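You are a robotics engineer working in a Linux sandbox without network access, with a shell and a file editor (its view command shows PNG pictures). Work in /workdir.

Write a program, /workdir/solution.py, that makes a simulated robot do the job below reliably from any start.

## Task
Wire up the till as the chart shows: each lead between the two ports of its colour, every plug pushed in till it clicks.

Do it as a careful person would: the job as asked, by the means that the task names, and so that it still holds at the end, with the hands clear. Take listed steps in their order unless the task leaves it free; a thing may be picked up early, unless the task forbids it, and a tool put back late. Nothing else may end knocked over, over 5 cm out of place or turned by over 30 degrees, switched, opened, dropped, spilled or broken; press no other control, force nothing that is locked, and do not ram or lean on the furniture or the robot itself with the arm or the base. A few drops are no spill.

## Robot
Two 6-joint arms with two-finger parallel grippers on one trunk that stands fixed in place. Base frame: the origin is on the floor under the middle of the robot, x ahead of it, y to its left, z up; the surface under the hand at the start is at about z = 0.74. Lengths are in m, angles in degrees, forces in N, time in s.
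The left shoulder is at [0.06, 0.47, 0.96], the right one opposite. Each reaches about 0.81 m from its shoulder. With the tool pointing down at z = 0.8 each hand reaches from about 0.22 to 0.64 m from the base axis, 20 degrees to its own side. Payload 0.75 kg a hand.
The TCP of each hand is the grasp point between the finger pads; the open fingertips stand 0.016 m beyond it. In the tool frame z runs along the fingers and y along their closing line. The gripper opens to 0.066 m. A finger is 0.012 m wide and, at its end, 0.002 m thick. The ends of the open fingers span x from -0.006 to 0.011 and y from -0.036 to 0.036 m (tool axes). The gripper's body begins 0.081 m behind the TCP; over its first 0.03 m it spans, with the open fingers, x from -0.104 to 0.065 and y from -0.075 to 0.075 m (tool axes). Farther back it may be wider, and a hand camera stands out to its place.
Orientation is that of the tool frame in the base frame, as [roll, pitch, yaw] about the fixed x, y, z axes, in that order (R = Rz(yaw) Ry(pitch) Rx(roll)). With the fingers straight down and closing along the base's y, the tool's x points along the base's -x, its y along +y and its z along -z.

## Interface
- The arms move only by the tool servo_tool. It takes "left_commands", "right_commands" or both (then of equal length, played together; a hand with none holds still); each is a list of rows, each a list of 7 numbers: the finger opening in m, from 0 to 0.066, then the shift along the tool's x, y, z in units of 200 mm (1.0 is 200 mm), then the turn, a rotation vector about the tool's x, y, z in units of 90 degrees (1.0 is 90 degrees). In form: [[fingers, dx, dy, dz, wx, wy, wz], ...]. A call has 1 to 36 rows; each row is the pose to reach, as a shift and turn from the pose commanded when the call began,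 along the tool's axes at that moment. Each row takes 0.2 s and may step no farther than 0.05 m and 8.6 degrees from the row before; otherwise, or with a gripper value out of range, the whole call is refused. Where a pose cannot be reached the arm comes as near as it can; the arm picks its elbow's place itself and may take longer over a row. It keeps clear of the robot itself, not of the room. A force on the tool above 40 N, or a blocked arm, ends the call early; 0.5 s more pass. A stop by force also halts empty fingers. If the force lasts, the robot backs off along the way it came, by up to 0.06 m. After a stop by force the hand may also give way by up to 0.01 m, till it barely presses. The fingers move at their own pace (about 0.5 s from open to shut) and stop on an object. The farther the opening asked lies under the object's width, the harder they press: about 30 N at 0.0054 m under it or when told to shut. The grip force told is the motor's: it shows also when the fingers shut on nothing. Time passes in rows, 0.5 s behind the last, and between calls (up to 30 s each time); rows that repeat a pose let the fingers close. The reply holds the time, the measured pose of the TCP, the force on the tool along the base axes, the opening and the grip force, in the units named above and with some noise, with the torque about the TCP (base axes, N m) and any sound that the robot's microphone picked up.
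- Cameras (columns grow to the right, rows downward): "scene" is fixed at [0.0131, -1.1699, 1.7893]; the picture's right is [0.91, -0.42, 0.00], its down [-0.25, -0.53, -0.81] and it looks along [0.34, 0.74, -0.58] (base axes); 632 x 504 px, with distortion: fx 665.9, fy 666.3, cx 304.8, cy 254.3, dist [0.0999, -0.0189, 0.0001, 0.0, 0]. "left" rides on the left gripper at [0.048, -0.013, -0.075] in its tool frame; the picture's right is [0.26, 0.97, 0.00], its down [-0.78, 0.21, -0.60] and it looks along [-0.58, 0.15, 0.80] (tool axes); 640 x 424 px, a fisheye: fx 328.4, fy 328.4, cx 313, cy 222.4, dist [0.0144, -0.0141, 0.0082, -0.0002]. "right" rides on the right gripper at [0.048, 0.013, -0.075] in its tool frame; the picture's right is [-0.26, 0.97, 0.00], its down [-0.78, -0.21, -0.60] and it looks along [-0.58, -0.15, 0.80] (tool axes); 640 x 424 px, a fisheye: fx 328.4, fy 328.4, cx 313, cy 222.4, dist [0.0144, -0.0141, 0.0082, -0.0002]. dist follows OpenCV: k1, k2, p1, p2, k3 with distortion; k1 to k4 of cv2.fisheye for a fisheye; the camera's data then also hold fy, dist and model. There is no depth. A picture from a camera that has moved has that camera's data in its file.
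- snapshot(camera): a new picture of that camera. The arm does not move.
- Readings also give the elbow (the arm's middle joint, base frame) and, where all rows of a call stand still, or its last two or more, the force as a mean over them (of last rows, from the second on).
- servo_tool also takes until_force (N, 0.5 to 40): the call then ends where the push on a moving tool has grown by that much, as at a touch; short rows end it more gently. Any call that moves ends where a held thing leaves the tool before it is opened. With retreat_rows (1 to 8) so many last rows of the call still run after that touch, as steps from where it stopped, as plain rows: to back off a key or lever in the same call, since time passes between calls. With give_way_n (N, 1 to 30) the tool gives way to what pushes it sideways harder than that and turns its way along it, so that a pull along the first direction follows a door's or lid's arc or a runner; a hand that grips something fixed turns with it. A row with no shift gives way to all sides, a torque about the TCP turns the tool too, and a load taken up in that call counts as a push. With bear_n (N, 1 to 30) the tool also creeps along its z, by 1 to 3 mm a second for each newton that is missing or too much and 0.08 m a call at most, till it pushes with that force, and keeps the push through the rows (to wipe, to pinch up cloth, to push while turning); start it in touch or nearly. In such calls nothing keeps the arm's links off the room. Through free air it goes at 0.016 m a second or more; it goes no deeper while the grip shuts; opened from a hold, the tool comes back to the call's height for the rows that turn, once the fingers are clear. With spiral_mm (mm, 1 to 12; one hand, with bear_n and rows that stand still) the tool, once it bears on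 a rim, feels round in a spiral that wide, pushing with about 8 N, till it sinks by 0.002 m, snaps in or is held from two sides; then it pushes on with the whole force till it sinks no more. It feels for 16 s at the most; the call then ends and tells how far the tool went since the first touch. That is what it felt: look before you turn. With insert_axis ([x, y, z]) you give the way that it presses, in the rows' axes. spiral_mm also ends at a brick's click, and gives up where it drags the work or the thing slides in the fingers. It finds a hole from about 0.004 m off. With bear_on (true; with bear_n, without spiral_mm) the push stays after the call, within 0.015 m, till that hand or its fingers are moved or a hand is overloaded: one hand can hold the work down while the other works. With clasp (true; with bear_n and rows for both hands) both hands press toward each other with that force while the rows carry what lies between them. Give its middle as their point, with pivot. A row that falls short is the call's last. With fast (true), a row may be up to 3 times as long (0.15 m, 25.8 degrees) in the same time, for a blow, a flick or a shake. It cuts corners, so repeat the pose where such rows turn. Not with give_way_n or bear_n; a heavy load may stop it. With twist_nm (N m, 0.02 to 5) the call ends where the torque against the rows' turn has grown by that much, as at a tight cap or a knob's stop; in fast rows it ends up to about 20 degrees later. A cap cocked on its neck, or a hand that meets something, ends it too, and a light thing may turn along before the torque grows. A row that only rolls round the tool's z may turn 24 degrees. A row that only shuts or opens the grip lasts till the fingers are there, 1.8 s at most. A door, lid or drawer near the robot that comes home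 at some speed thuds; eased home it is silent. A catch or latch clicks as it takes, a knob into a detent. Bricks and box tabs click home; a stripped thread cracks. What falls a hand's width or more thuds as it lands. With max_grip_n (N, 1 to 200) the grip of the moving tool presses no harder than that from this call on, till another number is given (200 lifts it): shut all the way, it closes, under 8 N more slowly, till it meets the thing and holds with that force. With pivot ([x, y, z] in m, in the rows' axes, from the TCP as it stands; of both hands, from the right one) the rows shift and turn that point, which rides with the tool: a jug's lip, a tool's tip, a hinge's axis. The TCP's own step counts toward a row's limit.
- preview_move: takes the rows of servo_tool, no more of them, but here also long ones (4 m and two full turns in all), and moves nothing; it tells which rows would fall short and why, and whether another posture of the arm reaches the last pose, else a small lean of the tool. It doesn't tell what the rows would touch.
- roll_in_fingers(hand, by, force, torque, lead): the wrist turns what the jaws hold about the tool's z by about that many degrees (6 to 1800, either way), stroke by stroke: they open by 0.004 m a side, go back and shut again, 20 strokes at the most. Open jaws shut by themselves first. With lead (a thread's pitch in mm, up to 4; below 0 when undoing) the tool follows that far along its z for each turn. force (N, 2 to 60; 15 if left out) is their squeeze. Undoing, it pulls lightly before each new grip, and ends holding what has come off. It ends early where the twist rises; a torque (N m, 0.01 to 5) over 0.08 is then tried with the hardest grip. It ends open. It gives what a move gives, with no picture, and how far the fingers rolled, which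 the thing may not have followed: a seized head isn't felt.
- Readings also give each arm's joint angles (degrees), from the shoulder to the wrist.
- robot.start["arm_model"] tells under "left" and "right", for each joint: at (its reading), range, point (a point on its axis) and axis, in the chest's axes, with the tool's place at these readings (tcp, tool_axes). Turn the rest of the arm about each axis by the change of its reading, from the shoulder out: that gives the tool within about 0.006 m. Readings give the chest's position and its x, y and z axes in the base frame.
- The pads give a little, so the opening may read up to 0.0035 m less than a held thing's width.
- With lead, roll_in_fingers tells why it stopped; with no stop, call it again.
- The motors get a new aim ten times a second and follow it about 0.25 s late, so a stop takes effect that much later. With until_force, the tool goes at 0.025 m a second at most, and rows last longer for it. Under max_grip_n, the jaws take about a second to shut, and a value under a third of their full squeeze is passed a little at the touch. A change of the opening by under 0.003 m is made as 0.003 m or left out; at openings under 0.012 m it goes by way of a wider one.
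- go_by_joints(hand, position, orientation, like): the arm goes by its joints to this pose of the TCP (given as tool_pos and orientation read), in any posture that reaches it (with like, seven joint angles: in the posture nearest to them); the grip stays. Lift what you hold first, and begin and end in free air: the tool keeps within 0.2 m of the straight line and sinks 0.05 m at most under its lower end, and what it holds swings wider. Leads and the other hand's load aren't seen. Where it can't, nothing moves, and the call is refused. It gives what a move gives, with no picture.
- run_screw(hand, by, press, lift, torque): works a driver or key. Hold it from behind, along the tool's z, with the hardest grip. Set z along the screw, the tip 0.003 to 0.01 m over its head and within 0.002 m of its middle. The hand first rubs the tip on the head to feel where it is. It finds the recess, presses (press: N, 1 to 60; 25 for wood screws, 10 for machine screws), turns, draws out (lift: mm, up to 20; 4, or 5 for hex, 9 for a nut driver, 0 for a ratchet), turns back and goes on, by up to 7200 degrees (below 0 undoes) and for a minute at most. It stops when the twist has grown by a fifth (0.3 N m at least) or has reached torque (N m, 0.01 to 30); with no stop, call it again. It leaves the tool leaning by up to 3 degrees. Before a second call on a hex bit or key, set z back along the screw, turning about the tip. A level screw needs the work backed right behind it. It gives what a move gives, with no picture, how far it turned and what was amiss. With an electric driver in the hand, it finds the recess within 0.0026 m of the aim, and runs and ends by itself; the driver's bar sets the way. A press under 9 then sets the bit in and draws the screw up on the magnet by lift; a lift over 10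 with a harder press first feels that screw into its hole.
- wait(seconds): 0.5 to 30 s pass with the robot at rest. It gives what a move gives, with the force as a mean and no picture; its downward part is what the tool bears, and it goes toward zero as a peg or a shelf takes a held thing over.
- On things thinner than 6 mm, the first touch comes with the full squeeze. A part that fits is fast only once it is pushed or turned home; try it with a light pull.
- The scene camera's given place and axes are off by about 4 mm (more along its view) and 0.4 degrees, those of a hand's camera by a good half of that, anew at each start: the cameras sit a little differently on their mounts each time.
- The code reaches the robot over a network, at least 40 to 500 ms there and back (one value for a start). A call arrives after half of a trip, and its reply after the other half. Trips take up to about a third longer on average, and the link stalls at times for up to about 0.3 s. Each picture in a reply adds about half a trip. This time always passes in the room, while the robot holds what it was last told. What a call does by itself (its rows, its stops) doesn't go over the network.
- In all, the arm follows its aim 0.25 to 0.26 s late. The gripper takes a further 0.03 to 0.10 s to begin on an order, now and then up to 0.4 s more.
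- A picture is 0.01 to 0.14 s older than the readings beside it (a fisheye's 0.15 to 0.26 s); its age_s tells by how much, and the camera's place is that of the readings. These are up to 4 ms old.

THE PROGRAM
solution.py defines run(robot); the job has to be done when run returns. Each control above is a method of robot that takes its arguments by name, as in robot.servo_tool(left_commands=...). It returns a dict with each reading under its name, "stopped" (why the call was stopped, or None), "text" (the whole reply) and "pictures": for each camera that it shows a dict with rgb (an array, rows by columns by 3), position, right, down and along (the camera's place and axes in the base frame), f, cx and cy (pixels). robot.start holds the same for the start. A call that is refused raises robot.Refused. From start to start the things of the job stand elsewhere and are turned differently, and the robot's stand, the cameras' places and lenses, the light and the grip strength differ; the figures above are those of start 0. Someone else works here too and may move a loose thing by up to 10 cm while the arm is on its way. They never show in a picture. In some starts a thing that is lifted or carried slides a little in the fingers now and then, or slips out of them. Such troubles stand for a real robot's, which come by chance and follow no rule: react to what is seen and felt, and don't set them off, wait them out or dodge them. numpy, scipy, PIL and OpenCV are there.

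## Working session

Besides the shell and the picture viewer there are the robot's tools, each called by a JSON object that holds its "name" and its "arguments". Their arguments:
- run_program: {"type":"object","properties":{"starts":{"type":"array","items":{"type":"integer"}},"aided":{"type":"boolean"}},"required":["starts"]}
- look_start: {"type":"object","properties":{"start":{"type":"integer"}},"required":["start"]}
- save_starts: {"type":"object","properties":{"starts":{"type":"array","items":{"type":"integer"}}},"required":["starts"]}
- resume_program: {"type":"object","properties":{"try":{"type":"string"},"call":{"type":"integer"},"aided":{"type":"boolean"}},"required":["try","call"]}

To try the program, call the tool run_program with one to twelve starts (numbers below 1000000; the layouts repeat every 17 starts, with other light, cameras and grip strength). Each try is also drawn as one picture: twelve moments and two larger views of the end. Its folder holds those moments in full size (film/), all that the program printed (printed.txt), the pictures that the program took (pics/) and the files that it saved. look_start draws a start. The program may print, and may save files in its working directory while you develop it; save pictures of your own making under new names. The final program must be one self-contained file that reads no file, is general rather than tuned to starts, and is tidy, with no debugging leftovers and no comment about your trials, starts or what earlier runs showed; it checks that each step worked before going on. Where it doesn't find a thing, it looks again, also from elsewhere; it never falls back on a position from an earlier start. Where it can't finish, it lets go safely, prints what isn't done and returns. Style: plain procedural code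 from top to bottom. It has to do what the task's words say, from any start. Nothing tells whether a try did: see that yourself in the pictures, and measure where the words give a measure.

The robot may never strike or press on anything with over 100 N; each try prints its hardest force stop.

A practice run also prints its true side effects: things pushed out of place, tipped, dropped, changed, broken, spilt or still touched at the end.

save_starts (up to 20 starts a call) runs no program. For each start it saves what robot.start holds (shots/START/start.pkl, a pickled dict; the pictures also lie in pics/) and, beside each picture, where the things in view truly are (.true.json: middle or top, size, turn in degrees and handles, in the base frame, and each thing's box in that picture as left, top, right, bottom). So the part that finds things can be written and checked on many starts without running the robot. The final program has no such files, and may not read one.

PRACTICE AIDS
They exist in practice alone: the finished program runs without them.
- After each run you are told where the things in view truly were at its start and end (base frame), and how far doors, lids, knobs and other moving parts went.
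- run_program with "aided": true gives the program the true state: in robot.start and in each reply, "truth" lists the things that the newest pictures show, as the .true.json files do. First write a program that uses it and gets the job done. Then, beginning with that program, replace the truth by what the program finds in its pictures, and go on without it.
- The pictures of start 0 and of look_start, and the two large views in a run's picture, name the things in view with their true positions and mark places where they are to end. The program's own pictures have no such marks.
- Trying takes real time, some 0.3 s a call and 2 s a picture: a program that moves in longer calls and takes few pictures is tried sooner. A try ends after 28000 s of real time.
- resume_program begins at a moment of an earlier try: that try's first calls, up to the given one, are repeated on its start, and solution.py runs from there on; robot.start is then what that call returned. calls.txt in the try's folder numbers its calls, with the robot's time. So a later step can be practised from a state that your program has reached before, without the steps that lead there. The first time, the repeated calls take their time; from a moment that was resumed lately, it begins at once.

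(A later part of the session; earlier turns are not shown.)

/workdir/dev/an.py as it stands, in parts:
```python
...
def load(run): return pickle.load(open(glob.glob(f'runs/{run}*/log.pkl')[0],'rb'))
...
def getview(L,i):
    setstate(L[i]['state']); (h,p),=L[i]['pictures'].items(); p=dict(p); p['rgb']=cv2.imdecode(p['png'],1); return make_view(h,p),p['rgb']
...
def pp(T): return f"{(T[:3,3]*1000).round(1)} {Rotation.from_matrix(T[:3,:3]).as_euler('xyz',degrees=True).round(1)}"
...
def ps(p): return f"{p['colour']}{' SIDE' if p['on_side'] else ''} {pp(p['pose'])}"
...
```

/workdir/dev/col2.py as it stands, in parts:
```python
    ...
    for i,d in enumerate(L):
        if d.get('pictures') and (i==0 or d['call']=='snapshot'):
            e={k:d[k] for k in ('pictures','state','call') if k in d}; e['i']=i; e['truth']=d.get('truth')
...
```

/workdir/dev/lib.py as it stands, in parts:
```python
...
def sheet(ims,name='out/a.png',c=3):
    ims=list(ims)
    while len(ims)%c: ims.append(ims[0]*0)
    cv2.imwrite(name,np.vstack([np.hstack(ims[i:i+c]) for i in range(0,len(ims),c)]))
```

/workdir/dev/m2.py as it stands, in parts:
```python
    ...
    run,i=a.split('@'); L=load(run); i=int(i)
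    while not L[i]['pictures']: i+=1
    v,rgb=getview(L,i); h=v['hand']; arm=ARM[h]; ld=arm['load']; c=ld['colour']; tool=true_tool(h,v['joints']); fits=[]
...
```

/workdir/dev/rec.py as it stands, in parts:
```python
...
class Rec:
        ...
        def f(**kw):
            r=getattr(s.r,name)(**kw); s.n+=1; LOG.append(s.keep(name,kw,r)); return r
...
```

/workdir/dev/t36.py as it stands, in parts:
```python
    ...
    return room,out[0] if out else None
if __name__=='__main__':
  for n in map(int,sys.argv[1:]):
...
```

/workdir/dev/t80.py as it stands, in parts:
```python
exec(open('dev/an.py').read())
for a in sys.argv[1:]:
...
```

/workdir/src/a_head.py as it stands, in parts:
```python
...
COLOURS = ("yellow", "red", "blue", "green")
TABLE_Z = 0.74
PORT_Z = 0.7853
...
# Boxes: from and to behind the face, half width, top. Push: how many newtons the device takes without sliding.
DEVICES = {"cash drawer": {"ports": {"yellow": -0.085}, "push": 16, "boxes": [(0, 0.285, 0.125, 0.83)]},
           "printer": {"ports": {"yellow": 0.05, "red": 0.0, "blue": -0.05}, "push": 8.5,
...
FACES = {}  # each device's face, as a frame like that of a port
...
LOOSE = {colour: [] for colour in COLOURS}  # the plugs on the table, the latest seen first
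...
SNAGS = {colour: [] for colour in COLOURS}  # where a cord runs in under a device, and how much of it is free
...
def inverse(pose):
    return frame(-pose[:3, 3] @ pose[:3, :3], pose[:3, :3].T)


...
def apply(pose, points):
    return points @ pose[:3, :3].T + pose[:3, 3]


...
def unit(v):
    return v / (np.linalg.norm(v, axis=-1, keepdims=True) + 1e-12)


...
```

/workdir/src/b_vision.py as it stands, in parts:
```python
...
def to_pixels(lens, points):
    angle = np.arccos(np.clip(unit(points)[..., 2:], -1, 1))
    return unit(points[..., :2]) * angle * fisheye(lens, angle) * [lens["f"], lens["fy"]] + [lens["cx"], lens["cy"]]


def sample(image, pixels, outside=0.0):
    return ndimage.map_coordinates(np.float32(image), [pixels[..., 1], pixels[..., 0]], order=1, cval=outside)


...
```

View /workdir/out/a.png

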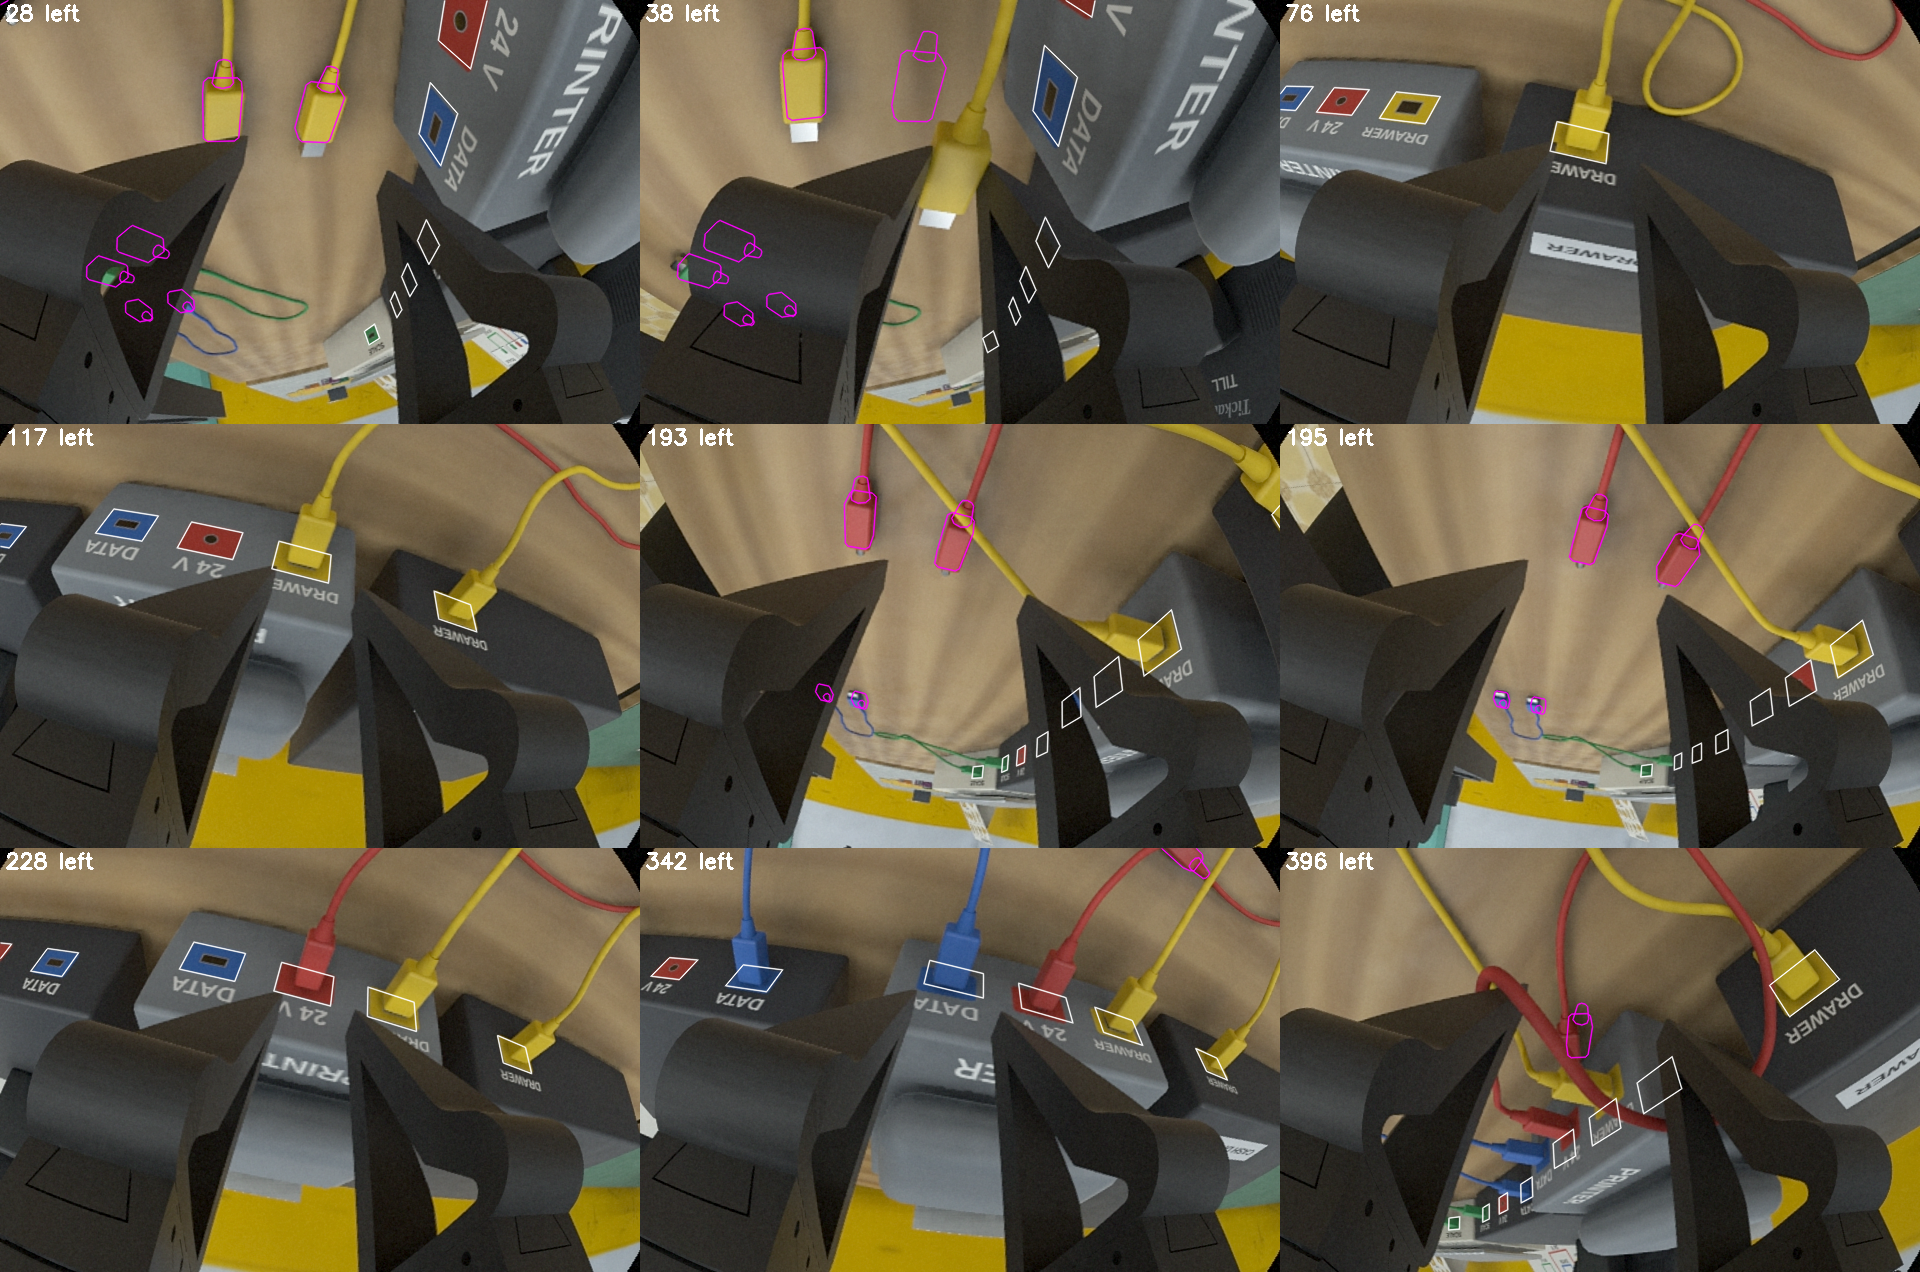

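```bash
cd /workdir; cat dev/lib.py; cat > dev/t82.py <<'EOF'
exec(open('dev/an.py').read())
from scipy.spatial import cKDTree
def widths(view,colour):
    rays,outs=view['edges'][colour]
    if len(rays)<10: return np.zeros((0,3)),np.zeros(0)
    d=rays[:,None]-rays[None]            # i - j
    across=np.einsum('ijk,ik->ij',d,outs); dist=np.linalg.norm(d,axis=2)
    ok=(outs@outs.T<-0.93)&(across>0.006)&(dist**2-across**2<(1.2/328)**2)
    w=np.where(ok,across,9); j=w.argmin(1); w=w.min(1); k=w<0.08
    return unit(rays[k]+rays[j[k]]),w[k]
if __name__=='__main__':
  for run in sys.argv[1:]:
    L=load(run); S=L[28]['state']; out={c:[] for c in COLOURS}
    for i in range(1,30):
        if L[i]['call']!='snapshot': continue
        L[i]['state']=S
        v,rgb=getview(L,i)
        for c in COLOURS:
            r,w=widths(v,c); R=r@v['camera'][:3,:3].T
            d=(TABLE_Z+0.002-v['camera'][2,3])/R[:,2]; k=(d>0)&(d<0.31)&(w*d<0.007)
            out[c]+=list(zip(d[k],w[k]))
    s=run
    for c in COLOURS:
        A=np.array(out[c])
        s+=f'\n   {c:7s}'
        for a,b in((0.1,0.17),(0.17,0.21),(0.21,0.26),(0.26,0.31)):
            k=(A[:,0]>a)&(A[:,0]<b) if len(A) else []
            s+='  %5.2f±%.2f(%4d)'%(np.median(A[k,0]*A[k,1])*1000,1000*np.subtract(*np.percentile(A[k,0]*A[k,1],[84,16]))/2,k.sum()) if np.sum(k)>10 else ' '*18
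    print(s)
EOF
python dev/t82.py 079_start34 079_start33 079_start37 079_start39 074_start35 074_start38 074_start44 073_start19 073_start30 073_start32
```

```text
import pickle, time, json, glob, sys
for _f in sorted(glob.glob('/workdir/src/[a-h]_*.py')): exec(compile(open(_f).read(),_f,'exec'))
np.set_printoptions(precision=4,suppress=True,linewidth=200)
def draw(view,rgb,plugs=(),ports=()):
    im=np.ascontiguousarray(rgb[:,:,::-1])
    for p in plugs:
        loc=inverse(view['camera'])@p['pose']
        for part in plug_points(p['colour']):
            cv2.polylines(im,[cv2.convexHull(np.int32(to_pixels(view['lens'],apply(loc,part))*8))],True,(255,255,0) if p.get('on_side') else (255,0,255),1,cv2.LINE_AA,3)
    for T in ports:
        P=np.array([[0,a*PLATE[0],b*PLATE[1]] for a,b in((1,1),(1,-1),(-1,-1),(-1,1))])
        cv2.polylines(im,[np.int32(to_pixels(view['lens'],apply(inverse(view['camera'])@T,P))*8)],True,(255,255,255),1,cv2.LINE_AA,3)
    return im
def sheet(ims,name='out/a.png',c=3):
    ims=list(ims)
    while len(ims)%c: ims.append(ims[0]*0)
    cv2.imwrite(name,np.vstack([np.hstack(ims[i:i+c]) for i in range(0,len(ims),c)]))
079_start34
   yellow    4.07±0.08( 243)                                       4.18±0.19( 854)
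   red                         5.59±0.12(  19)   3.82±0.08( 619)   4.03±0.13( 999)
   blue                        3.75±0.06( 163)   3.84±0.14( 586)   4.14±0.18(1047)
   green                       3.83±0.05(  68)   3.80±0.09( 999)   4.04±0.21(1652)
079_start33
   yellow                                                          4.26±0.11( 240)
   red                                           3.75±0.11(1060)   4.05±0.20(1400)
   blue      3.67±0.08( 131)   3.82±0.09( 125)   3.81±0.11( 904)   4.28±0.26(1615)
   green     3.83±0.05( 254)                                       4.15±0.15( 831)
079_start37
   yellow    4.22±0.11( 228)                     4.41±0.08( 303)   4.50±0.21(1336)
   red       3.52±0.06(  69)   3.42±0.14( 394)   3.95±0.24(1006)   4.15±0.23(2034)
   blue                        3.73±0.06( 254)   3.85±0.19( 490)   4.17±0.25( 737)
   green                                         3.73±0.13( 779)   4.12±0.15(1319)
079_start39
   yellow    4.01±0.07( 228)   3.72±0.10(  17)                     4.35±0.20(  77)
   red                         4.95±0.16(  21)   3.74±0.07( 602)   4.07±0.13(1531)
   blue                        3.69±0.07(  28)   3.85±0.10( 811)   4.25±0.20(1277)
   green                                                           4.23±0.19( 819)
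074_start35
   yellow                      3.78±0.07( 279)   3.86±0.11(1681)   4.13±0.23(1803)
   red                         3.60±0.14( 116)   3.79±0.10(1005)   4.03±0.19(1437)
   blue                                          3.64±0.14( 367)   4.24±0.15(1274)
   green     3.79±0.06( 316)   6.56±0.05(  58)   3.88±0.06( 280)   4.09±0.15(1213)
074_start38
   yellow                                                          4.36±0.15( 782)
   red       3.82±0.06( 370)   3.79±0.33( 145)   3.78±0.11( 914)   4.19±0.17(1375)
   blue                                          3.88±0.13( 691)   4.30±0.21(1483)
   green                                         4.09±0.33( 191)   4.18±0.15(1249)
074_start44
   yellow                                                          4.23±0.13( 940)
   red                         3.70±0.09( 114)   3.77±0.09( 985)   4.01±0.17(2182)
   blue                                          3.80±0.26( 347)   4.02±0.09( 356)
   green                       3.90±0.06( 182)   3.94±0.40( 581)   4.02±0.22( 928)
073_start19
   yellow                      3.90±0.10( 238)   3.90±0.12(1187)   4.24±0.17(1900)
   red                         3.69±0.07(  58)   3.79±0.11( 716)   4.10±0.13(1398)
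   blue      3.79±0.14( 432)   3.69±0.09( 156)   3.94±0.19( 577)   4.46±0.22(1829)
   green     3.36±0.16( 637)   3.47±0.10( 140)   3.77±0.06( 276)   4.16±0.34(1301)
073_start30
   yellow    3.98±0.07( 172)   3.81±0.10(  41)   3.97±0.10( 583)   4.19±0.18(2004)
   red       3.82±0.06( 107)   3.81±0.05( 195)   3.82±0.13(1579)   4.03±0.14(1993)
   blue                                          3.92±0.10( 473)   4.32±0.13(1040)
   green                                         3.76±0.14( 631)   4.03±0.17(1186)
073_start32
   yellow    5.16±1.24(  18)   3.80±0.16( 328)   3.98±0.17( 438)   4.23±0.15(1043)
   red                                           3.83±0.09( 693)   4.10±0.20(1988)
   blue                        3.82±0.06( 131)   3.78±0.08( 438)   4.25±0.20(1151)
   green                                         3.75±0.09( 776)   4.08±0.13(1174)
```

```bash
cd /workdir; cat > dev/t83.py <<'EOF'
import sys; A=sys.argv[1:]; __name__='x'
exec(open('dev/t82.py').read())
ims=[]; top=[]
for a in A:
    run,i=a.split('@'); i=int(i); L=load(run)
    while not L[i]['pictures']: i+=1
    v,rgb=getview(L,i); im=np.ascontiguousarray(np.uint8(255*(rgb/255.)**0.75)[:,:,::-1])
    for c in COLOURS:
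        r,w=widths(v,c)
        if not len(r): continue
        d=0.0038/w; P=apply(v['camera'],r*d[:,None]); px=to_pixels(v['lens'],r); done=[]
        for p,q,dd in zip(px,P,d):
            if dd<0.22 and all(np.hypot(*(p-o))>28 for o in done):
                k=np.linalg.norm(px-p,axis=1)<8; done.append(p)
                cv2.putText(im,'%d'%(np.median(P[k,2])*1000-742),(int(p[0])+4,int(p[1])),0,0.45,(255,255,255),1,cv2.LINE_AA)
    cv2.putText(im,a,(5,415),0,0.6,(255,255,255),2); ims.append(im)
sheet(ims,c=3)
EOF
python dev/t83.py 079_start34@193 079_start34@195 079_start34@344 079_start34@347 079_start34@368 079_start33@394 079_start33@125 074_start34@217 074_start34@176
```

```text
(no output)
```

View /workdir/out/a.png

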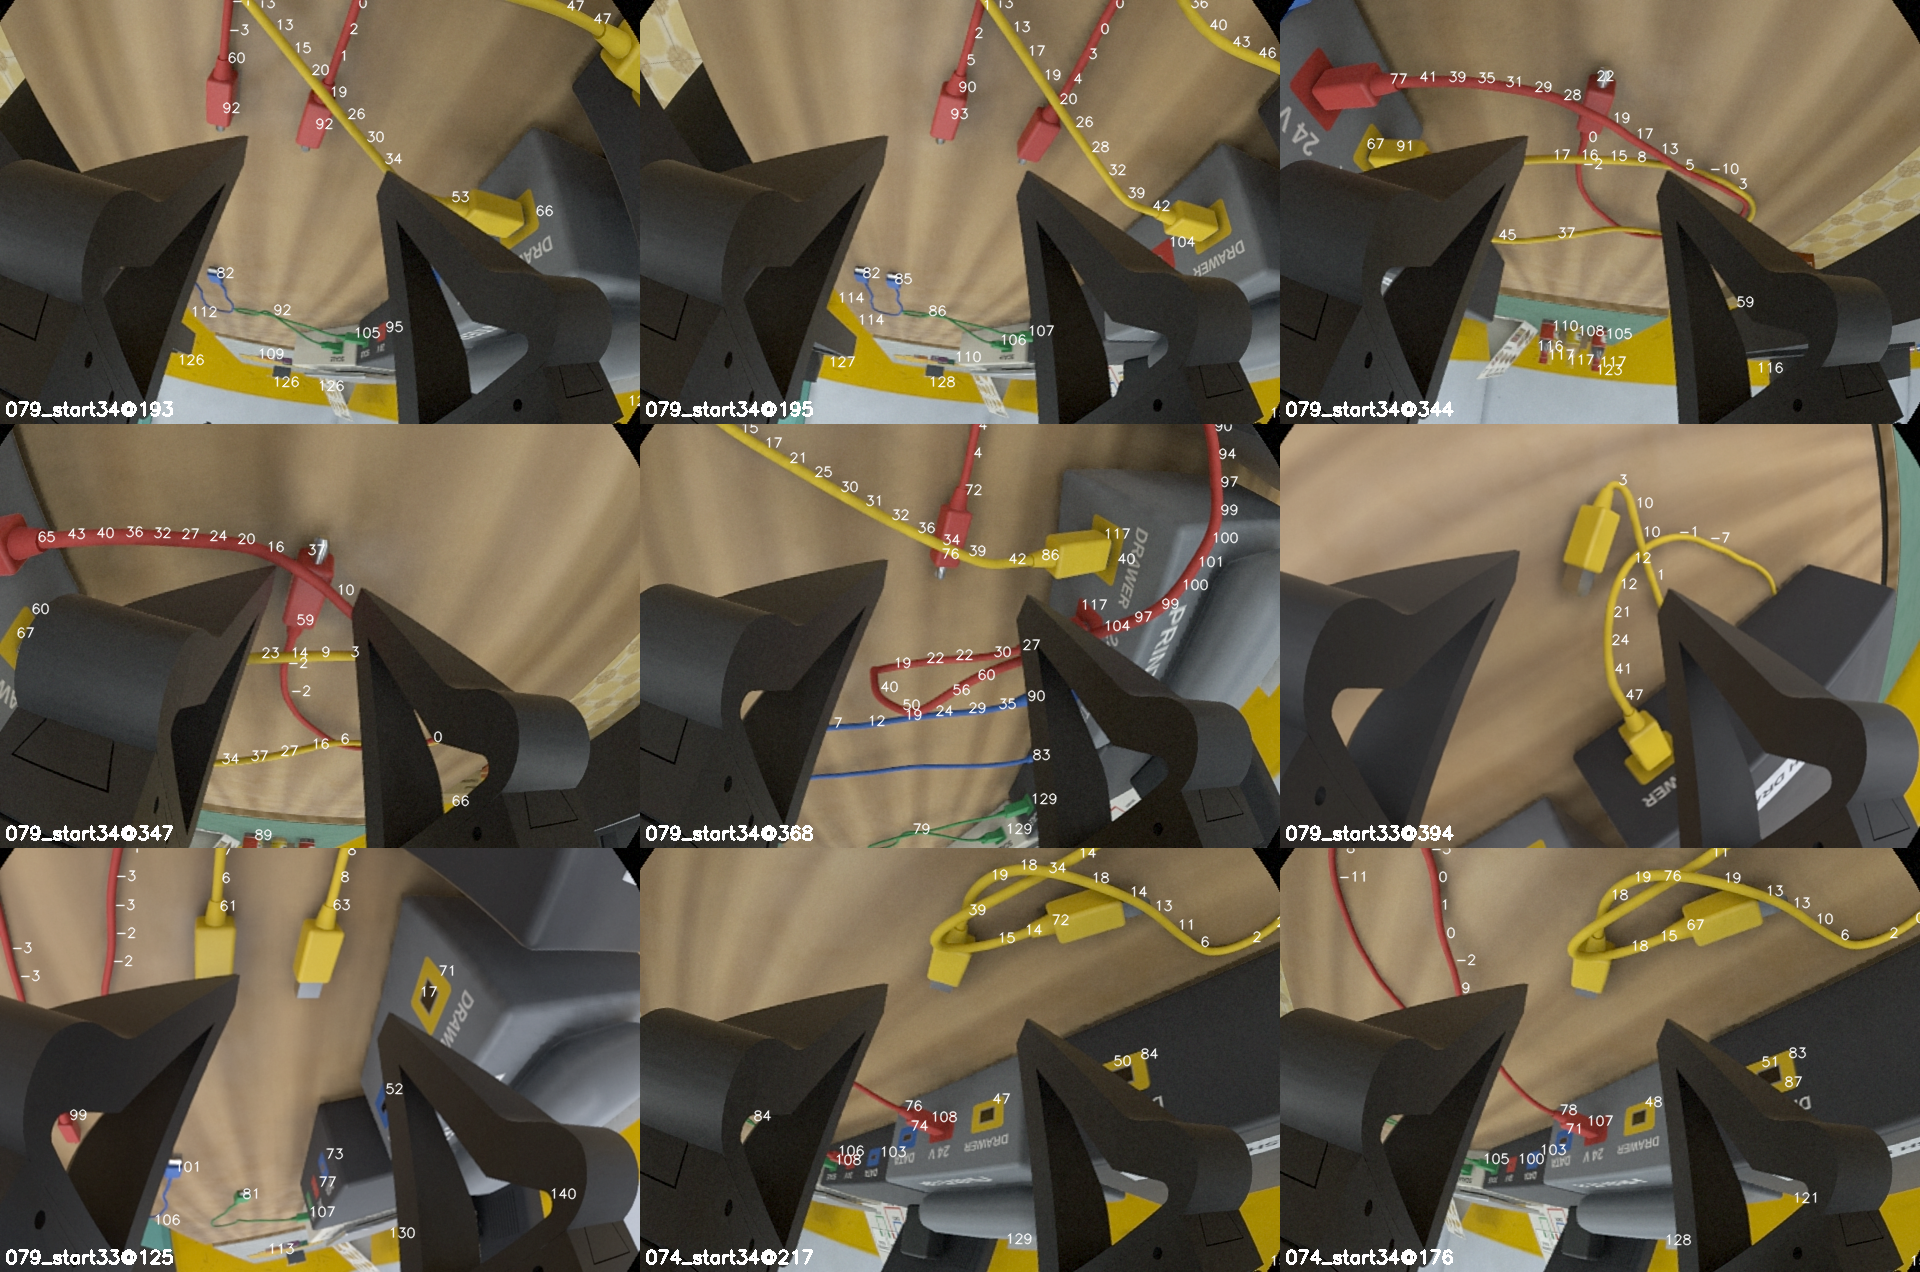

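```bash
cd /workdir; cat > dev/t84.py <<'EOF'
exec(open('dev/an.py').read())
ims=[]
for run in sys.argv[1:]:
    L=load(run); S=L[28]['state']; views=[]
    for i in range(1,27):
        if L[i]['call']!='snapshot': continue
        L[i]['state']=S; v,rgb=getview(L,i); v['rgb']=rgb; views.append(v)
    face=FACES['cash drawer']; half=0.125; ys=np.arange(-half,half,0.002)
    s=''
    for x in(-0.004,-0.007):
        foot=apply(face,np.array([(x,y,TABLE_Z+0.002-PORT_Z) for y in ys])); hits=np.zeros(len(foot),int)
        for view in views:
            local=apply(inverse(view['camera']),foot)
            hits+=(sample(view['mask']['yellow'],to_pixels(view['lens'],local))>0.5)&(np.linalg.norm(local,axis=1)<0.5)
        s+='\n'+''.join('.123456789'[min(h,9)] for h in hits)
    print(run,pp(face),[ps(p) for p in LOOSE['yellow']],SNAGS['yellow'],s)
    G=np.stack(np.meshgrid(np.arange(0.62,0.22,-0.001),np.arange(0.56,-0.04,-0.001),[0.742],indexing='ij'),-1)[:,:,0]
    v=[v for v in views if v['hand']=='left'][5]
    px=np.float32(to_pixels(v['lens'],apply(inverse(v['camera']),G)))
    im=cv2.remap(np.uint8(255*(v['rgb']/255.)**0.7)[:,:,::-1].copy(),px[...,0],px[...,1],1)
    cv2.putText(im,run,(5,20),0,0.6,(255,255,255),2); ims.append(im)
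sheet(ims)
EOF
python dev/t84.py 079_start34 079_start37 074_start38 079_start39 074_start44 079_start33
```

```text
079_start34 [501.3 381.1 785.3] [ 0.   0.  -0.9] ['yellow [409.   99.5 747.6] [   2.9    1.2 -105.6]', 'yellow [454.2  85.3 748.3] [   1.5   -1.2 -108. ]'] [(array([0.4951, 0.2936, 0.742 ]), np.float64(0.17771452891913334))] 
33333333333343334444444555555542.............................................................................................
.......................33555555533...........................................................................................
079_start37 [457.9 317.9 785.3] [0.  0.  2.1] ['yellow [370.5  71.2 748.4] [   1.7    2.3 -110.9]', 'yellow [417.2  53.3 747.5] [  -7.5   -4.  -112.7]'] [(array([0.4546, 0.26  , 0.742 ]), np.float64(0.171914806870866))] 
..............1.112324555555555555555443454556666666665321...................................................................
.......2455555544455555555555521..............11246666666222.................................................................
074_start38 [501.  264.2 785.3] [0.  0.  8.1] ['yellow [408.4  -2.4 744.9] [  -2.8   -0.9 -118.1]', 'yellow SIDE [447.5 -27.  751.4] [  75.1    1.7 -118.6]'] [(array([0.507 , 0.1833, 0.742 ]), np.float64(0.17527765688149016))] 
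....................1444442..................................................................................................
..................1344441....................................................................................................
079_start39 [580.4 271.2 785.3] [0.  0.  5.9] ['yellow [459.3  13.1 747.1] [   2.7   -1.8 -115.1]', 'yellow [504.8  -5.5 746.5] [   0.4   -0.6 -113.5]'] [(array([0.5822, 0.1994, 0.742 ]), np.float64(0.18414218526089846))] 
............3555554........................134432............................................................................
........134555552............................34442...........................................................................
074_start44 [478.4 185.  785.3] [ 0.   0.  14.3] [] [] 
..............11477773.......................................................................................................
.............12777751........................................................................................................
079_start33 [511.9 371.6 785.3] [0.  0.  4.2] ['yellow [501.5 190.8 746.4] [  -0.7   -2.  -100.1]', 'yellow [453.1 196.7 746.6] [  0.2   0.9 -97.5]'] [(array([0.5125, 0.2927, 0.742 ]), np.float64(0.06770715208721281))] 
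111112323555544444433333333321.1..................................................................2333.......................
34455555555554444444331...........................................................................333........................
```

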